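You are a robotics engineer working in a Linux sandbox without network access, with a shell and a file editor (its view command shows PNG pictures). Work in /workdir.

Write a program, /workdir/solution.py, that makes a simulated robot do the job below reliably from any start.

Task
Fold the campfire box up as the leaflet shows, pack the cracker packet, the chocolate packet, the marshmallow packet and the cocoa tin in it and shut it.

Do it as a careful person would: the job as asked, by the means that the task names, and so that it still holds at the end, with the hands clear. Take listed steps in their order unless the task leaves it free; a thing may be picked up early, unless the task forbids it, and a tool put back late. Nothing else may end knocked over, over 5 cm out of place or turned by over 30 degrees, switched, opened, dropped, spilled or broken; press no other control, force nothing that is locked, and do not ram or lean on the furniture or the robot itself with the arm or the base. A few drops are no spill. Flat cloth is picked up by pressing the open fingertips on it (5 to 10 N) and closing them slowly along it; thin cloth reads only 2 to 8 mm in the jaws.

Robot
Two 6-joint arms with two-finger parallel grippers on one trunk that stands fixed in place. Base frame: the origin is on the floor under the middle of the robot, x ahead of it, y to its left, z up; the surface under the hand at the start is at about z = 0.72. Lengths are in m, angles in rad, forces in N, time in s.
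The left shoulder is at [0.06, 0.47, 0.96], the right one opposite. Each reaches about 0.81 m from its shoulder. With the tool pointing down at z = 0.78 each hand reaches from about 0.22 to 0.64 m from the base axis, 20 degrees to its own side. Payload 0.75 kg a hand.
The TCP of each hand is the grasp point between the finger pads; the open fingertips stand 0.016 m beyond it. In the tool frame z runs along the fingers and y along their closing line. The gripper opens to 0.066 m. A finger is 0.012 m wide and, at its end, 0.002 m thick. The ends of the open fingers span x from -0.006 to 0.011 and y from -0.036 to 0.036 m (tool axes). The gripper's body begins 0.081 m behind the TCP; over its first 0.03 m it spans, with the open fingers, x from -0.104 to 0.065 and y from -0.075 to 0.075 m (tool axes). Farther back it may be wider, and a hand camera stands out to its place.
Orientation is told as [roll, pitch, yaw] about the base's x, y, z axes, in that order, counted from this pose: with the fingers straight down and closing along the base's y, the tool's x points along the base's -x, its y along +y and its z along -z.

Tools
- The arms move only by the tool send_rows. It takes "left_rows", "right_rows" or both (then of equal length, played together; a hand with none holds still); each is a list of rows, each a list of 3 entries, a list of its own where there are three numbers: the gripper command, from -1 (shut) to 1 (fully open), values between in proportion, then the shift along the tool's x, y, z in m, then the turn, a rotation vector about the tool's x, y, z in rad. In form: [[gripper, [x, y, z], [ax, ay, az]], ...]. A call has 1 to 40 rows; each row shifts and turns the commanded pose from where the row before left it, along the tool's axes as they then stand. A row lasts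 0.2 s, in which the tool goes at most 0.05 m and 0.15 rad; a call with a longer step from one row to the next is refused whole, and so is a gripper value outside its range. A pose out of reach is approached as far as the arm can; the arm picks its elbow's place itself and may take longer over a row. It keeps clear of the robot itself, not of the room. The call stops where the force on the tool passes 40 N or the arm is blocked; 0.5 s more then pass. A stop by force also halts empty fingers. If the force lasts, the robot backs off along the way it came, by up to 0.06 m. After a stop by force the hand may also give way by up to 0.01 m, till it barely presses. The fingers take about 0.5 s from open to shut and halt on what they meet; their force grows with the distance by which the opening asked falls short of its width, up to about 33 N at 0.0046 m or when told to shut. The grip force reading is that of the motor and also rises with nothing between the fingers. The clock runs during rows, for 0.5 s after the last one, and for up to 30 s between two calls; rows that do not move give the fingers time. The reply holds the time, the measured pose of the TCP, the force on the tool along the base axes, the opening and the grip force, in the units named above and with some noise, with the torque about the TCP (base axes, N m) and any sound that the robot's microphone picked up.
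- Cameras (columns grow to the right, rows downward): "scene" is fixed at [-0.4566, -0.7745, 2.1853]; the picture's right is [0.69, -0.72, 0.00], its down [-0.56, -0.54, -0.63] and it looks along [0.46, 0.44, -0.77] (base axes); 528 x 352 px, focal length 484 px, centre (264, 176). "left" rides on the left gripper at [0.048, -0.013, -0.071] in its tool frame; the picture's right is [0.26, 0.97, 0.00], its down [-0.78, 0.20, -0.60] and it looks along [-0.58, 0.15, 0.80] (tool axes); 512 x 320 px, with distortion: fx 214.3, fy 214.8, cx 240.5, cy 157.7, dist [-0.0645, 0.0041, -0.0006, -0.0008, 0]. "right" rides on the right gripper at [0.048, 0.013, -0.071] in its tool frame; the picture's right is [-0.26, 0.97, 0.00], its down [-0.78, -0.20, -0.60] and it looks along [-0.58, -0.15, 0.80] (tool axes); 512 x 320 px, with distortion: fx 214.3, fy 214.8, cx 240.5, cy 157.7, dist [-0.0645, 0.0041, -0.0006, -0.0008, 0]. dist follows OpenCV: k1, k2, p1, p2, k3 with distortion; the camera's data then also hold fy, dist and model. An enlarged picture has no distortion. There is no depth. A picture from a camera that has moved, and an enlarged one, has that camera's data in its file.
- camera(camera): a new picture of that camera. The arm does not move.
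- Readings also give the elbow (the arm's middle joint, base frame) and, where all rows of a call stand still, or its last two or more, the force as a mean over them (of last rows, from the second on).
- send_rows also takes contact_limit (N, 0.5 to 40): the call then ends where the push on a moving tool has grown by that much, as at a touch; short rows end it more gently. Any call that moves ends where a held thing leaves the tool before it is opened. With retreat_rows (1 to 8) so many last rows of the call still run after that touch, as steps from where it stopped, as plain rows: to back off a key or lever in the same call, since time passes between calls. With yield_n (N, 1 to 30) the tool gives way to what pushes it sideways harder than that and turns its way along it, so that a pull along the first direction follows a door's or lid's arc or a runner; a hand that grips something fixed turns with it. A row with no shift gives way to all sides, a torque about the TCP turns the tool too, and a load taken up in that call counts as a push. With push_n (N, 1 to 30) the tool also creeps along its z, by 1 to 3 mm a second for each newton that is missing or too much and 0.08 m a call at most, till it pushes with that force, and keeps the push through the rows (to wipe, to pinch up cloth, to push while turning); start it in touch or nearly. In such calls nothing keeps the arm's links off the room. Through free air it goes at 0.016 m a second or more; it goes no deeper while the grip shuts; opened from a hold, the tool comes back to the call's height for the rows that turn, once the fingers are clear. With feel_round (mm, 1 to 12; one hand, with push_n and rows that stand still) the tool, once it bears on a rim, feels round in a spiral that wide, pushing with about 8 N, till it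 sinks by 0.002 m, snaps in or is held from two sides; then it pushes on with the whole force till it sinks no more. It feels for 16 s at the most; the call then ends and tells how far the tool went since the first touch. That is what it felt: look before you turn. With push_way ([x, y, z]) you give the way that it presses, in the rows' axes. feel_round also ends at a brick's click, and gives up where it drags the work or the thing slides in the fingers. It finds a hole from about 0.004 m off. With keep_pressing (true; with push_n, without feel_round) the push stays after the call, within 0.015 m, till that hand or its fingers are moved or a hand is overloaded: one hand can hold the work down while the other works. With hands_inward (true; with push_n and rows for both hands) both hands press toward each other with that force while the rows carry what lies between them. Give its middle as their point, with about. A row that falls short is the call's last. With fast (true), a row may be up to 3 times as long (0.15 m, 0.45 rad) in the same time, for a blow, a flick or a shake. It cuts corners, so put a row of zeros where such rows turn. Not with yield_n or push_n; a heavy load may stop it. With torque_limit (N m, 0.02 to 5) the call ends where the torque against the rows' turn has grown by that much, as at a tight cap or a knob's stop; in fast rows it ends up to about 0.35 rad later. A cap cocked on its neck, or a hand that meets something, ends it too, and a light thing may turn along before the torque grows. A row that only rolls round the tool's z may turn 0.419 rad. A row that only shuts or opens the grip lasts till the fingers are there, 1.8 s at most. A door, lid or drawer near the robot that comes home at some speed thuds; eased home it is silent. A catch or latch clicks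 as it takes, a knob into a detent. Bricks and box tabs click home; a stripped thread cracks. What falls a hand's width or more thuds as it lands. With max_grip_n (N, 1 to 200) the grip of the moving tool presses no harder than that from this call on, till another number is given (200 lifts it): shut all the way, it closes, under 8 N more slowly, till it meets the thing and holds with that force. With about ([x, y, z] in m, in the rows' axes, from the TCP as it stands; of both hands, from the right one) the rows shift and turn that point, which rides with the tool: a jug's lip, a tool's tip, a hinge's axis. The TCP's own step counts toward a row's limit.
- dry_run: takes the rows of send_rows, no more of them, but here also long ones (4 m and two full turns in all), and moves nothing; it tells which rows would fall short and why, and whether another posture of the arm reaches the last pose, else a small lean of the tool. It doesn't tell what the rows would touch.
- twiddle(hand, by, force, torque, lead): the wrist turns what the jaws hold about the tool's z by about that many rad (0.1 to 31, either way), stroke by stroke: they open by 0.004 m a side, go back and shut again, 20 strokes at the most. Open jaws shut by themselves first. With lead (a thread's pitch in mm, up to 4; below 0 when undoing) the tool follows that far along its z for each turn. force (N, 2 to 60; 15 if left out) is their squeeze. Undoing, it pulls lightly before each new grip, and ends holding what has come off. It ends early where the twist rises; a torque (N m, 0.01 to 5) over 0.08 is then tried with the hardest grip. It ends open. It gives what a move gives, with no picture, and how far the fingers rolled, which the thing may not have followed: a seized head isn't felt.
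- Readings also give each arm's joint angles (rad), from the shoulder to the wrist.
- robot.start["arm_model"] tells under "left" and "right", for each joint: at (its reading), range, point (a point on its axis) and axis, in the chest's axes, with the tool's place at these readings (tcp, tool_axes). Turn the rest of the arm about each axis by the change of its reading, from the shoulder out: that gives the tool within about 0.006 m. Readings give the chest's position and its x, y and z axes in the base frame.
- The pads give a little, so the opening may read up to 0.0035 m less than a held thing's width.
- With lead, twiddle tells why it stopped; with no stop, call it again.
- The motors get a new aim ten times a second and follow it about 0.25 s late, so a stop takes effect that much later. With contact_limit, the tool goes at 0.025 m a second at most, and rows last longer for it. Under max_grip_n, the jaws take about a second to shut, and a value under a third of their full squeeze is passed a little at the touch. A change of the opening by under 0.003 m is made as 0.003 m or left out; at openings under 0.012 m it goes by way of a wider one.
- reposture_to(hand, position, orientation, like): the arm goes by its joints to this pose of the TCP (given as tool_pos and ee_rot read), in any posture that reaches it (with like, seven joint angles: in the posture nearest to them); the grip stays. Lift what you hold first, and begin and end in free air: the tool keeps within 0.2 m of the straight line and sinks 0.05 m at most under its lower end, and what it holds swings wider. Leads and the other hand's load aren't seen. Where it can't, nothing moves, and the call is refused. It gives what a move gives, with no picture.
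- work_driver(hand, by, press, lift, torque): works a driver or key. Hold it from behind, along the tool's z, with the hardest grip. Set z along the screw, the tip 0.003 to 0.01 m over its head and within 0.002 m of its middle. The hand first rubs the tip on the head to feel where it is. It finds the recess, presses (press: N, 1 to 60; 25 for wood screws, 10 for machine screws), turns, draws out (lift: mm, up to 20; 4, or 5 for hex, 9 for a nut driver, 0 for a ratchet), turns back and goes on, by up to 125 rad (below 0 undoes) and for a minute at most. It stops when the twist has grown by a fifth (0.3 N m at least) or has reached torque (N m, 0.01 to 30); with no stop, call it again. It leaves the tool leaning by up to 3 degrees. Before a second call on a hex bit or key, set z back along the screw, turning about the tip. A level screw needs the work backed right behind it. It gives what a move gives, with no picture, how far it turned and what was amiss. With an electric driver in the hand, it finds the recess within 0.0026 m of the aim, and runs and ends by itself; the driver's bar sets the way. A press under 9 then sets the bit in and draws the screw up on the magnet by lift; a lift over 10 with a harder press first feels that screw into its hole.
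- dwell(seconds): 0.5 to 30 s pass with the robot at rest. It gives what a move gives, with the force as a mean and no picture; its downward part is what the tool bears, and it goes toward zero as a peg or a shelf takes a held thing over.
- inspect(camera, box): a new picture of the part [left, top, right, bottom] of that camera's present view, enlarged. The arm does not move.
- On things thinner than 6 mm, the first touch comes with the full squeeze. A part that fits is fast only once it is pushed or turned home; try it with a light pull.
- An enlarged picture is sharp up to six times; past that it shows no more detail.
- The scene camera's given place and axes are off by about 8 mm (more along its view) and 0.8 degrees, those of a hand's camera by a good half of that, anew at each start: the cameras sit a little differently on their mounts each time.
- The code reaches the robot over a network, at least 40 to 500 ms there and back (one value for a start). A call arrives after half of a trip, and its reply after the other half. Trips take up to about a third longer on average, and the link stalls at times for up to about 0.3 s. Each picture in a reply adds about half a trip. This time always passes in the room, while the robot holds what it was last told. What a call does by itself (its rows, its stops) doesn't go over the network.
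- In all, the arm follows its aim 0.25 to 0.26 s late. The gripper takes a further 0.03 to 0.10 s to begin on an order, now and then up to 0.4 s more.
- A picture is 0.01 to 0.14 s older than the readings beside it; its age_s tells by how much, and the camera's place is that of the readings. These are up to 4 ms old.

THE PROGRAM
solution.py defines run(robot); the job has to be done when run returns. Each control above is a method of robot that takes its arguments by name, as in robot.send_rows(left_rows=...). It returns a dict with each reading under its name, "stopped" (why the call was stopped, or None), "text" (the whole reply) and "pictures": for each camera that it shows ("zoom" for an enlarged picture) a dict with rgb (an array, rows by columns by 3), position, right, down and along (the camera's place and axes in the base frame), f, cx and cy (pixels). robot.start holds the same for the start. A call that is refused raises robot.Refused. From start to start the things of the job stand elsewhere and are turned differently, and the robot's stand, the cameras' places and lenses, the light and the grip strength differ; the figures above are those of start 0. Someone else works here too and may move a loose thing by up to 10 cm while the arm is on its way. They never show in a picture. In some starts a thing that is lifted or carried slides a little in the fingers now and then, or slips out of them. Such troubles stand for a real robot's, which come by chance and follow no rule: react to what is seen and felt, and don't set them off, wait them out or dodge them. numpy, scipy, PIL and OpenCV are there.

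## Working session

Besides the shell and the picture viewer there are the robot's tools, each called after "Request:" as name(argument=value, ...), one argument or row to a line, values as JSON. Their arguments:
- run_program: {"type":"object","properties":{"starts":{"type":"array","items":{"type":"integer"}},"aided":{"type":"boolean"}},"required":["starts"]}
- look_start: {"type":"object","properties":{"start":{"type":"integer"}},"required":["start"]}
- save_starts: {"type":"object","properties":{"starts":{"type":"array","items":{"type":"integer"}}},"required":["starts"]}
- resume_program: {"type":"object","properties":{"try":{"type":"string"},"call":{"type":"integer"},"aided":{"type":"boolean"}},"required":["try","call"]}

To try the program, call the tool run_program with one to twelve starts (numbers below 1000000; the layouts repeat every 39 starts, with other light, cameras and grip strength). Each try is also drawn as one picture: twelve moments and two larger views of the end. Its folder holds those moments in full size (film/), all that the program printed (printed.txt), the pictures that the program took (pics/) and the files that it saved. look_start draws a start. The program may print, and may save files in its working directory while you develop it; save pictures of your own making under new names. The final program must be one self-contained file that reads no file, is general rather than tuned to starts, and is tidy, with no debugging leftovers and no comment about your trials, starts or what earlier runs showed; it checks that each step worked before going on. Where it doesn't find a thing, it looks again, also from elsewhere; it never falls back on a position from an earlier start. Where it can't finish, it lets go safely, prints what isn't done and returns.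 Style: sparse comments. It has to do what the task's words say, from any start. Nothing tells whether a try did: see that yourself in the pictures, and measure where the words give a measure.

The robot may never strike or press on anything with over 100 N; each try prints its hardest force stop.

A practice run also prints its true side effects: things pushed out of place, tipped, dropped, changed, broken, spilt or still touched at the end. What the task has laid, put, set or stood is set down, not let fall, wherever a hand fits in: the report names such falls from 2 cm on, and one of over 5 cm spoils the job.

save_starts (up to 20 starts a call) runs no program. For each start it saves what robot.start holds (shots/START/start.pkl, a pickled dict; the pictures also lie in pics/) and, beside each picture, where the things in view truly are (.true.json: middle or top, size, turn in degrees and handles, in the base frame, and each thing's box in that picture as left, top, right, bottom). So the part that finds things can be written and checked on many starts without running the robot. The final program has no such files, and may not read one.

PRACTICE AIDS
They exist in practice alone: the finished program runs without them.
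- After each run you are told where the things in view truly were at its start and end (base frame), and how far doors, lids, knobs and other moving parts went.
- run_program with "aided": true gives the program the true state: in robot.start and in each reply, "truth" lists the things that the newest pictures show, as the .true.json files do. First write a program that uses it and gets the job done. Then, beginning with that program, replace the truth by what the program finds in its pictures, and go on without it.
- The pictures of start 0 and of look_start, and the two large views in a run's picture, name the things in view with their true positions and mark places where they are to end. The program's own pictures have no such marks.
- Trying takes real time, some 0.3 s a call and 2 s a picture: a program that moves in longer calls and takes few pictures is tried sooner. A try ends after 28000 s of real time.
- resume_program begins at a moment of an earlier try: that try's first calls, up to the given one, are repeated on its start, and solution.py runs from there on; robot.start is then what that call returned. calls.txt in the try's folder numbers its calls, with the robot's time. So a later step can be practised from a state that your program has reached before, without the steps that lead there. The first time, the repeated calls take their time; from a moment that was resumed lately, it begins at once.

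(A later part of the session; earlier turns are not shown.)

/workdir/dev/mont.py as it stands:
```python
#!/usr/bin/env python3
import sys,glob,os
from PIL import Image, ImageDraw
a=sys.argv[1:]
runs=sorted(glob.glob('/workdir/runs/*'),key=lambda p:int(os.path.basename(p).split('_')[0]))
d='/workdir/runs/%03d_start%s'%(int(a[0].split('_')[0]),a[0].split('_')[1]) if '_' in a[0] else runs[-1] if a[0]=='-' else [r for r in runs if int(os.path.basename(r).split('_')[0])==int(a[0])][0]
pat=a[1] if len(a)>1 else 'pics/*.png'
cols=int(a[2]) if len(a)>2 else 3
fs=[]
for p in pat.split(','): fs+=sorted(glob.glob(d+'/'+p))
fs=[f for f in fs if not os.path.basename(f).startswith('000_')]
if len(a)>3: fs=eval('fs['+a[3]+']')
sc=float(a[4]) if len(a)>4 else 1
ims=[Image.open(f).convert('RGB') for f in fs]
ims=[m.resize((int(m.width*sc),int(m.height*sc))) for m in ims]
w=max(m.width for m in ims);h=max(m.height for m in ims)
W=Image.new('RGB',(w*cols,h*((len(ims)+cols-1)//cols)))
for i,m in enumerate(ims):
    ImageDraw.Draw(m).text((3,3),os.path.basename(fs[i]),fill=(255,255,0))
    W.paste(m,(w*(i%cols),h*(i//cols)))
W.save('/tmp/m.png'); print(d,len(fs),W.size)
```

```bash
cd /workdir; dev/o 075_start13 | sed -n '/CHECKPOINT crease_lid/,/VIEW 814/p' | sed -E 's/ (lbe|rbe|ls|rs|lfe|rfe|fw|iw|wt|lf|llw|rlw|front|top|inner|flap|lw|rw)=[-0-9]+//g' | cut -c1-150; dev/o 075_start13 | sed -n '/#486/,/CHECKPOINT lock/p' | sed -E 's/ (lbe|rbe|ls|rs|lfe|rfe)=[-0-9]+//g' | cut -c1-150
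```

```text
CHECKPOINT crease_lid 737
NOTE real 15:34:06
#738 1594 travel:park l[-87 597 211] e[0.0 0.7 1.2] F[5 2 1] o66 b[-3 -2 -0]  
#739 1597 travel:pick r[233 -317 82] e[0.7 1.7 -0.2] F[-11 -2 3] o66 b[-3 -2 -0]  
  VIEW 740 right ok n68 0.99 cracker packet err[3 3 1] | b[-3 -2 -0]
#741 1600 pick r[241 -309 45] e[-1.1 0.8 -1.9] F[-1 0 2] o66 b[-3 -2 -0]  
  VIEW 742 right ok n67 1.00 cracker packet err[3 5 1] | b[-3 -2 -0]
#743 1601 trace r[243 -309 41] e[0.4 0.1 -0.8] F[-7 -1 2] o66 b[-3 -2 -0]  
#744 1602 trace r[242 -309 35] e[0.7 0.0 0.1] F[2 -1 2] o66 b[-3 -2 -0]  
#745 1603 trace r[241 -309 25] e[-0.1 0.0 -1.1] F[2 -1 3] o66 b[-3 -2 -0]  
#746 1604 trace r[243 -308 17] e[0.7 0.8 -0.5] F[-12 -1 3] o66 b[-3 -2 -0]  
#747 grip o52.5 S5 Fz2 b[-3 -2 -0]  
#748 1607 move r[243 -309 84] e[0.9 0.2 -1.3] F[2 0 -6] o52 b[-3 -2 -0]  
#749 1612 move r[-26 37 82] e[-1.8 1.6 -2.5] F[-7 -10 0] o52 b[-3 -2 -0]  
  VIEW 750 right ok n41 1.00 | b[-3 -1 -0]
  VIEW 750 right ok n30 0.73 cracker packet err[-3 4 0] | b[-7 0 0]
#751 1613 move r[-13 32 79] e[1.3 0.1 -1.4] F[-7 -11 -0] o52 b[-7 0 0]  
#752 1614 move r[-14 31 66] e[1.2 -1.0 -2.4] F[1 1 2] o52 b[-7 0 0]  
#753 1616 move r[-14 30 52] e[0.7 -2.3 -3.5] F[-1 -1 2] o52 b[-7 0 0]  
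#754 1617 move r[-13 33 38] e[1.8 -0.8 -2.1] F[-5 -8 1] o52 b[-7 0 0]  
#755 1618 move r[-14 32 26] e[0.9 -1.2 -2.3] F[0 1 2] o52 b[-7 0 0]  
#756 1619 move r[-14 33 22] e[0.9 -0.6 1.8] F[-7 -11 7] o53 b[-6 1 0]  
#757 grip o58.6 S0 Fz0 b[-6 2 0]  
#758 1622 trace r[-13 35 34] e[1.3 3.0 2.3] F[7 12 -4] o59 b[-6 2 0]  
#759 1623 trace r[-15 30 43] e[-0.1 0.2 -1.6] F[8 12 -4] o59 b[-6 2 0]  
#760 1624 trace r[-14 33 81] e[0.5 1.0 -1.3] F[0 1 -5] o59 b[-6 2 0]  
  VIEW 761 right ok n55 0.95 cracker packet err[4 1 1] | b[-6 2 0]
#762 1630 travel:park r[111 -516 211] e[1.1 -1.1 0.6] F[9 -2 -0] o59 b[-6 2 0]  
#763 1635 travel:pick l[-19 30 86] e[-1.6 -3.4 0.7] F[-7 10 0] o62 b[-6 2 0]  
  VIEW 764 left ok n57 0.88 cracker packet err[3 1 1] | b[-6 2 0]
#765 1637 pick l[-21 31 50] e[-2.3 -1.7 -0.3] F[1 -1 3] o62 b[-6 2 0]  
  VIEW 766 left ok n56 0.82 cracker packet err[3 1 1] | b[-6 2 0]
#767 1638 trace l[-21 32 44] e[-2.7 -1.5 -0.9] F[-0 -1 2] o62 b[-6 2 0]  
#768 1639 trace l[-17 34 37] e[-1.1 -0.4 -0.3] F[1 -1 2] o62 b[-6 2 0]  
#769 1640 trace l[-17 34 29] e[-0.6 0.3 -0.5] F[-0 1 3] o62 b[-6 2 0]  
#770 1641 trace l[-18 35 19] e[-0.6 1.6 -1.4] F[-4 7 3] o62 b[-6 2 0]  
#771 grip o53.1 S4 Fz3 b[-6 2 0]  
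#772 1645 move l[-17 32 83] e[1.1 -1.2 -1.6] F[1 -2 -5] o53 b[-6 2 0]  
#773 1647 move l[-26 35 82] e[-0.5 0.1 -3.3] F[7 -11 -3] o53 b[-6 2 0]  
  VIEW 774 left ok n51 1.00 | b[-4 -0 0]
  VIEW 774 left ok n40 0.87 cracker packet err[2 1 0] | b[-5 0 0]
#775 1648 move l[-22 31 81] e[-0.6 -2.6 1.2] F[-5 6 2] o53 b[-5 0 0]  
#776 1649 move l[-22 35 65] e[-1.1 -1.0 -1.3] F[-0 -0 2] o53 b[-5 0 0]  
#777 1650 move l[-22 34 53] e[-1.0 -0.9 -0.9] F[2 -1 2] o53 b[-5 0 0]  
#778 1651 move l[-22 35 36] e[-0.9 -0.5 -1.8] F[1 -0 2] o53 b[-5 0 0]  
#779 1652 move l[-22 36 25] e[-1.5 0.9 -1.6] F[-3 3 2] o53 b[-5 0 0]  
#780 1654 move l[-20 33 19] e[0.3 -0.9 0.8] F[-6 8 4] o53 b[-5 0 0]  
#781 grip o58.9 S0 Fz0 b[-5 0 0]  
#782 1656 trace l[-20 32 29] e[0.4 -1.1 -0.7] F[0 -2 -5] o59 b[-5 0 0]  
#783 1657 trace l[-20 32 44] e[0.1 -1.1 -1.3] F[8 -11 -5] o59 b[-5 0 0]  
#784 1659 trace l[-20 32 81] e[0.4 -2.1 0.3] F[2 -4 -5] o59 b[-5 0 0]  
  VIEW 785 left ok n53 0.83 cracker packet err[5 1 0] | b[-5 -0 0]
#786 1665 travel:pick l[-34 461 82] e[0.6 -0.6 -0.1] F[5 -2 -3] o65 b[-5 -0 0]  
  VIEW 787 left ok n37 0.69 cocoa tin err[5 1 46] | b[-5 0 0]
#788 1667 pick l[-33 463 47] e[-0.3 0.5 0.4] F[1 -0 4] o65 b[-5 0 0]  
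  VIEW 789 left ok n34 0.63 cocoa tin err[5 1 46] | b[-5 0 0]
#790 1668 trace l[-33 462 42] e[-0.1 -0.0 0.5] F[1 -1 3] o65 b[-5 0 0]  
#791 1669 trace l[-33 462 34] e[-0.1 -0.2 0.5] F[1 -0 4] o65 b[-5 0 0]  
#792 1670 trace l[-34 462 26] e[-0.5 -0.2 0.1] F[0 -1 4] o65 b[-5 0 0]  
#793 1671 trace l[-35 463 16] e[-2.1 0.2 -0.7] F[-3 0 3] o65 b[-5 0 0]  
#794 grip o44.4 S4 Fz3 b[-5 0 0]  
#795 1676 move l[-33 462 85] e[0.3 -0.8 0.3] F[1 0 -6] o44 b[-5 0 0]  
#796 1680 move l[55 39 85] e[-1.4 -1.5 0.4] F[-7 10 0] o44 b[-5 0 0]  
  VIEW 797 left ok n46 0.98 | b[-5 0 -0]
  VIEW 797 left ok n39 0.95 cocoa tin err[7 3 46] | b[-5 0 -0]
#798 1681 move l[53 40 81] e[-0.2 0.8 -2.6] F[9 -12 -3] o44 b[-5 0 -0]  
#799 1682 move l[52 39 72] e[-0.9 0.4 -0.3] F[1 -1 3] o44 b[-5 0 -0]  
#800 1684 move l[52 39 56] e[-1.4 -0.1 -1.1] F[-0 -0 2] o44 b[-5 0 -0]  
#801 1685 move l[54 39 42] e[0.3 -0.1 0.8] F[1 -1 3] o44 b[-5 0 -0]  
#802 1686 move l[54 40 28] e[1.3 0.7 0.1] F[1 -1 3] o44 b[-5 0 -0]  
#803 1686 move l[54 39 23] e[2.1 0.9 2.5] F[-3 4 7] o44 b[-5 0 -0]  
#804 grip o50.2 S0 Fz0 b[-5 0 -0]  
#805 1690 trace l[54 40 31] e[-0.2 0.9 -1.4] F[9 -12 -4] o50 b[-5 0 -0]  
#806 1691 trace l[55 37 48] e[1.1 -1.3 -0.3] F[2 -2 -5] o50 b[-5 0 -0]  
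#807 1692 trace l[54 39 83] e[0.8 -1.0 -0.8] F[1 -2 -5] o50 b[-5 0 -0]  
#809 1698 travel:park l[-91 597 211] e[-0.9 -0.3 0.7] F[6 1 2] o50 b[-5 0 -0]  
  VIEW 810 scene ok n32 0.94 cocoa tin err[9 10 -83] | b[-4 1 -0]
#811 1704 travel:pick l[52 44 86] e[-1.8 -4.2 1.4] F[-8 10 0] o53 b[-4 1 -0]  
#813 1710 travel:park l[-90 597 210] e[0.3 -0.3 -0.3] F[6 1 1] o53 b[-4 1 -0]  
  VIEW 814 scene ok n32 0.94 cocoa tin err[8 10 -83] | b[-4 1 -0]
#486 1068 trace r A[-35.9 44.9 -10.8] B[8.5 36.4] o45.2 S1 F[5 3 4] T-0.23 fw=86 iw=34 wt=78 b[2 -3 -1]  
#487 1068 trace r A[-33.2 37.0 -5.8] B[4.0 33.2] o37.4 S1 F[6 4 5] T-0.26 fw=88 iw=33 wt=90 b[2 -3 -1]  
#488 1070 trace r A[-29.6 31.3 -0.9] B[2.0 30.8] o31.6 S2 F[-1 -1 4] T0.17 fw=88 iw=37 wt=97 b[2 -3 -1] ERR stopped in row 1 (right hand): the held th
#489 1071 trace r A[-26.1 30.2 -0.8] B[1.2 29.8] o27.3 S2 F[-2 -0 1] T0.08 fw=89 iw=43 wt=97 b[3 -2 -1] ERR stopped in row 2 (right hand): the held th
#490 1073 trace r A[-22.8 28.1 -1.2] B[-2.2 27.6] o20.6 S4 F[-3 -2 2] T0.17 fw=89 iw=57 wt=97 b[4 2 -0] ERR stopped in row 3 (right hand): the held th
#491 1074 trace r A[-20.6 27.6 -2.7] B[-2.6 26.8] o18.0 S10 F[-3 -1 18] T0.15 fw=89 iw=63 wt=97 b[5 2 -0]  
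#492 1076 seat_tabs r A[-27.2 24.2 -0.3] B[1.8 24.0] o29.0 S4 F[11 8 0] T-0.36 bw=1 fw=88 iw=52 wt=96 b[5 -2 -0 t1]  
#493 1077 seat_tabs r A[-30.5 20.8 -0.9] B[-1.8 20.3] o28.7 S2 F[8 6 5] T0.05 fw=88 iw=53 wt=96 b[8 2 -0]  
#494 grip A[-27.9 20.8] B[-8.8 20.3] o19.1 S33 Fz5 fw=89 iw=71 wt=91 b[10 8 -0]  
#495 1079 seat_tabs r A[-26.2 27.8 -0.4] B[-9.4 27.7] o16.8 S24 F[2 -0 -8] T-0.37 bw=2 fw=89 iw=83 wt=83 b[10 8 -0 t2]  
#496 1081 seat_tabs r A[-22.8 37.5 -0.6] B[-10.3 37.4] o12.5 S33 F[-2 -5 -9] T-0.20 bw=6 fw=89 iw=100 wt=73 b[12 7 -0 t6]  
#497 1082 seat_tabs r A[-20.0 44.8 -0.2] B[-9.9 44.7] o10.1 S33 F[-13 -13 -14] T0.64 bw=8 fw=90 iw=109 wt=70 b[11 5 -1 t8]  
#498 1083 seat_tabs r A[-18.5 44.8 -0.0] B[-8.6 44.8] o9.9 S33 F[-21 -18 -21] T0.58 bw=8 fw=90 iw=109 wt=70 b[10 4 -1 t8]  
#499 1085 seat_tabs r A[-16.0 42.4 0.2] B[-7.0 42.4] o9.0 S31 F[1 1 -2] T0.30 bw=5 fw=90 iw=108 wt=72 b[9 3 -1 t7]  
#500 1086 seat_tabs r A[-13.1 37.1 0.4] B[-4.4 37.1] o8.7 S29 F[-3 -2 0] T0.29 bw=2 fw=90 iw=104 wt=76 b[7 2 -2 t4]  
#501 1087 seat_tabs r A[-9.8 27.3 0.9] B[-1.4 27.5] o8.4 S28 F[-2 -1 2] T0.14 bw=1 fw=90 iw=100 wt=80 b[4 -0 -1 t2]  
#502 1088 seat_tabs r A[-7.7 20.7 0.7] B[0.7 20.8] o8.4 S28 F[-2 -2 15] T0.26 fw=90 iw=100 wt=80 b[3 -2 -1]  ['heard: click, click']
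#503 1090 seat_tabs r A[-10.6 26.6 -0.5] B[-2.2 26.6] o8.4 S27 F[-8 -5 -7] T0.16 bw=-1 fw=90 iw=100 wt=80 b[7 1 -0 t1]  
#504 1093 seat_tabs r A[-28.4 94.3 -1.0] B[6.1 93.7] o34.5 S0 F[0 -1 -6] T-0.08 fw=90 iw=99 wt=80 b[6 1 -0]  
#505 1095 lift_off l[13 18 61] e[9.5 -9.0 28.3] F[5 -5 -7] o0 fw=90 iw=99 wt=80 b[6 1 -0]  
#506 1101 travel:park l[-108 575 211] e[-0.3 -1.4 0.5] F[6 2 -2] o0 fw=90 iw=99 wt=80 b[6 1 -0]  
#507 1102 travel:overlook r[2 -76 130] e[2.2 3.9 10.1] F[-0 0 -4] o34 fw=90 iw=99 wt=80 b[6 1 -0]  
#509 1109 travel:overlook r[1 -125 170] e[0.8 -0.2 0.3] F[7 8 -2] o0 fw=90 iw=99 wt=80 b[6 1 -0]  
NOTE vacant front 434 0
#511 1112 travel:latch r[2 -80 69] e[2.0 1.3 1.2] F[-3 -3 2] o0 fw=90 iw=99 wt=80 b[6 1 -0]  
  VIEW 512 right ok n67 1.00 front=90 top=82 inner=98 | fw=90 iw=99 wt=80 b[-1 -4 -1]
#513 1113 trace r[1 -81 64] e[0.6 0.2 0.3] F[-8 -7 1] o0 fw=90 iw=99 wt=80 b[-1 -4 -1]  
#514 1114 trace r[0 -82 60] e[0.6 -0.5 -0.1] F[1 1 3] o0 fw=90 iw=99 wt=80 b[-1 -4 -1]  
#515 1115 latch r[-0 -82 56] e[-0.1 -0.7 2.1] F[-2 -2 8] o0 fw=90 iw=99 wt=80 b[-1 -4 -1]  
#516 1116 latch r[0 -81 56] e[0.0 0.5 1.6] F[0 1 14] o0 fw=90 iw=96 wt=83 b[-1 -4 -1]  
#517 1118 latch r[0 -81 55] e[0.0 0.9 0.8] F[-2 -1 22] o0 fw=90 iw=90 wt=89 b[-1 -4 -1]  
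#518 1119 latch r[0 -81 55] e[0.1 0.8 0.8] F[-6 -6 27] o0 fw=90 iw=89 wt=90 b[-1 -4 -1]  
#519 1121 lift_off r[2 -80 74] e[1.4 1.1 -0.6] F[1 1 -5] o0 fw=89 iw=89 wt=90 b[-0 -3 -1]  
CHECKPOINT lock_front 519
```

```bash
cd /workdir && ls runs/075_start13/pics | grep png | tail -24 | tr '\n' ' '; python3 dev/mont.py 75_13 'pics/*.png' 3 '-20:-8' 0.9
```

```text
801_left.png 804_right.png 806_right.png 814_right.png 825_right.png 828_left.png 830_left.png 838_left.png 850_left.png 852_left.png 854_left.png 862_left.png 873_left.png 875_zoom.png 877_left.png 879_zoom.png 881_left.png 883_zoom.png 885_left.png 887_zoom.png 889_left.png 891_zoom.png 894_left.png 896_zoom.png /workdir/runs/075_start13 12 (1425, 1264)
```

View /tmp/m.png

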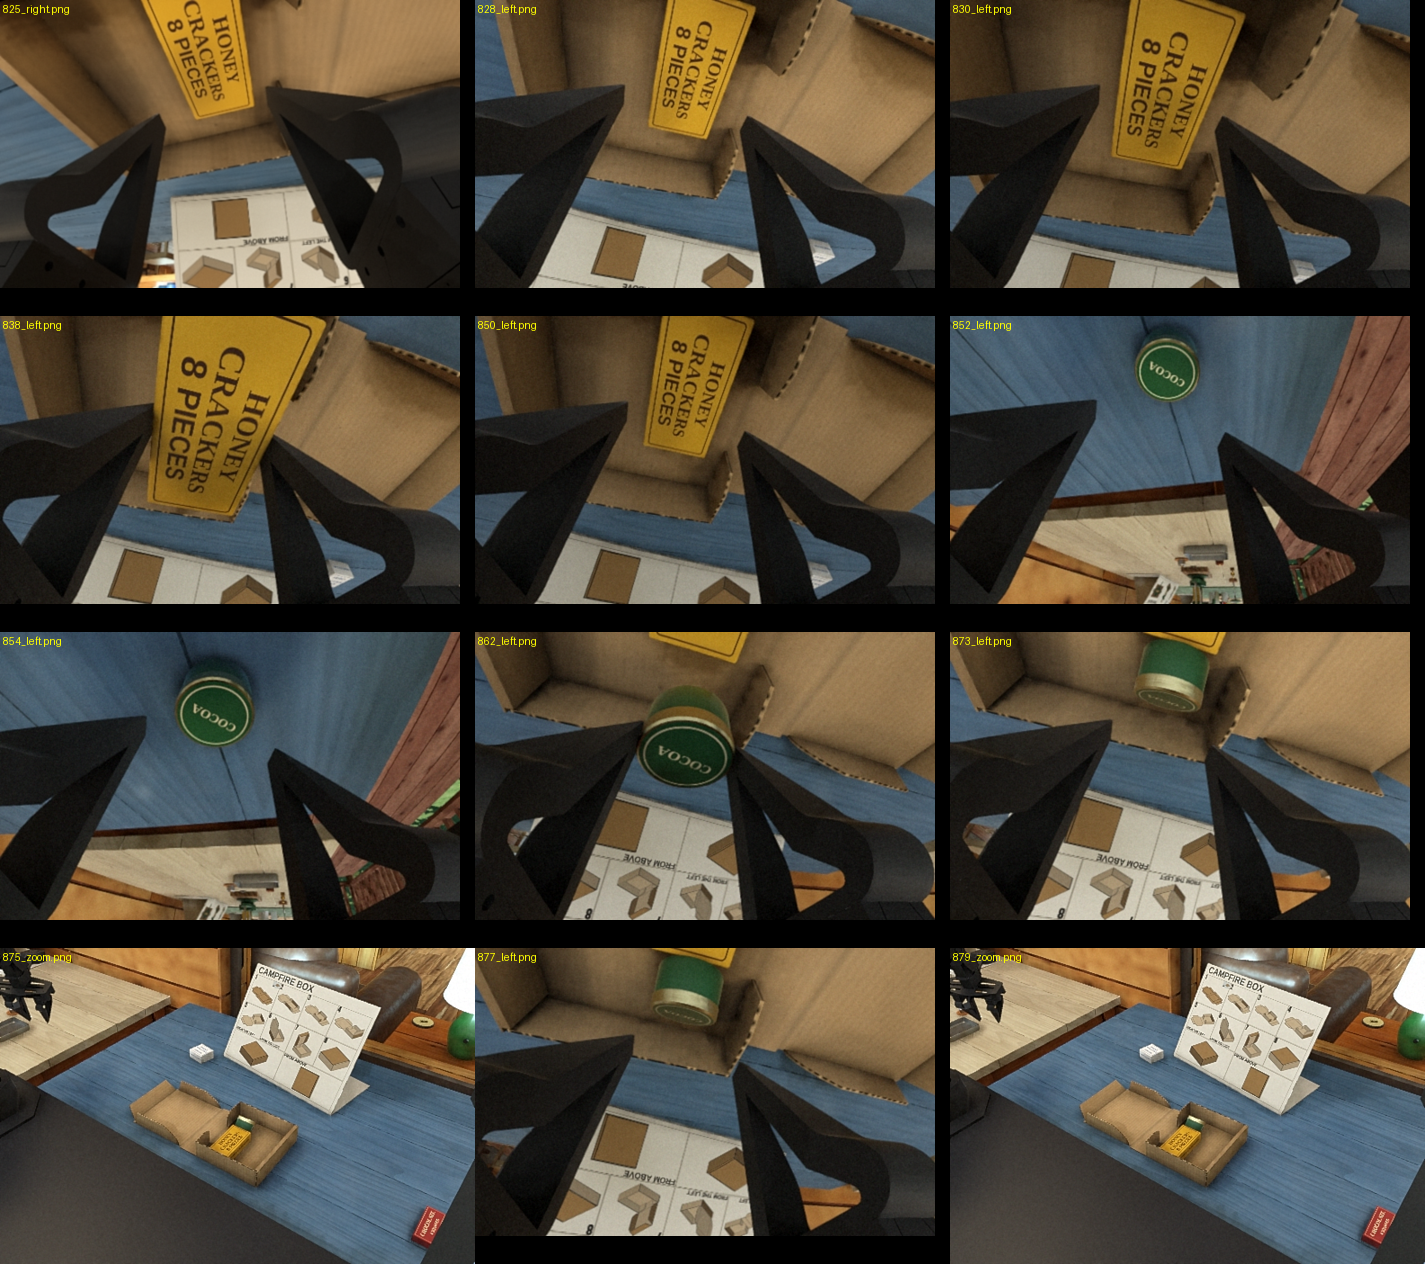

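```bash
cd /workdir; wc -l src/*.py
```

```text
  113 src/a_geo.py
   92 src/b_shapes.py
  109 src/c_view.py
   92 src/d_fit.py
  160 src/e_world.py
  110 src/f_arm.py
  161 src/g_rig.py
  152 src/h_lever.py
  104 src/i_scout.py
  316 src/j_job.py
  172 src/k_pack.py
   82 src/m_job.py
 1663 total
```

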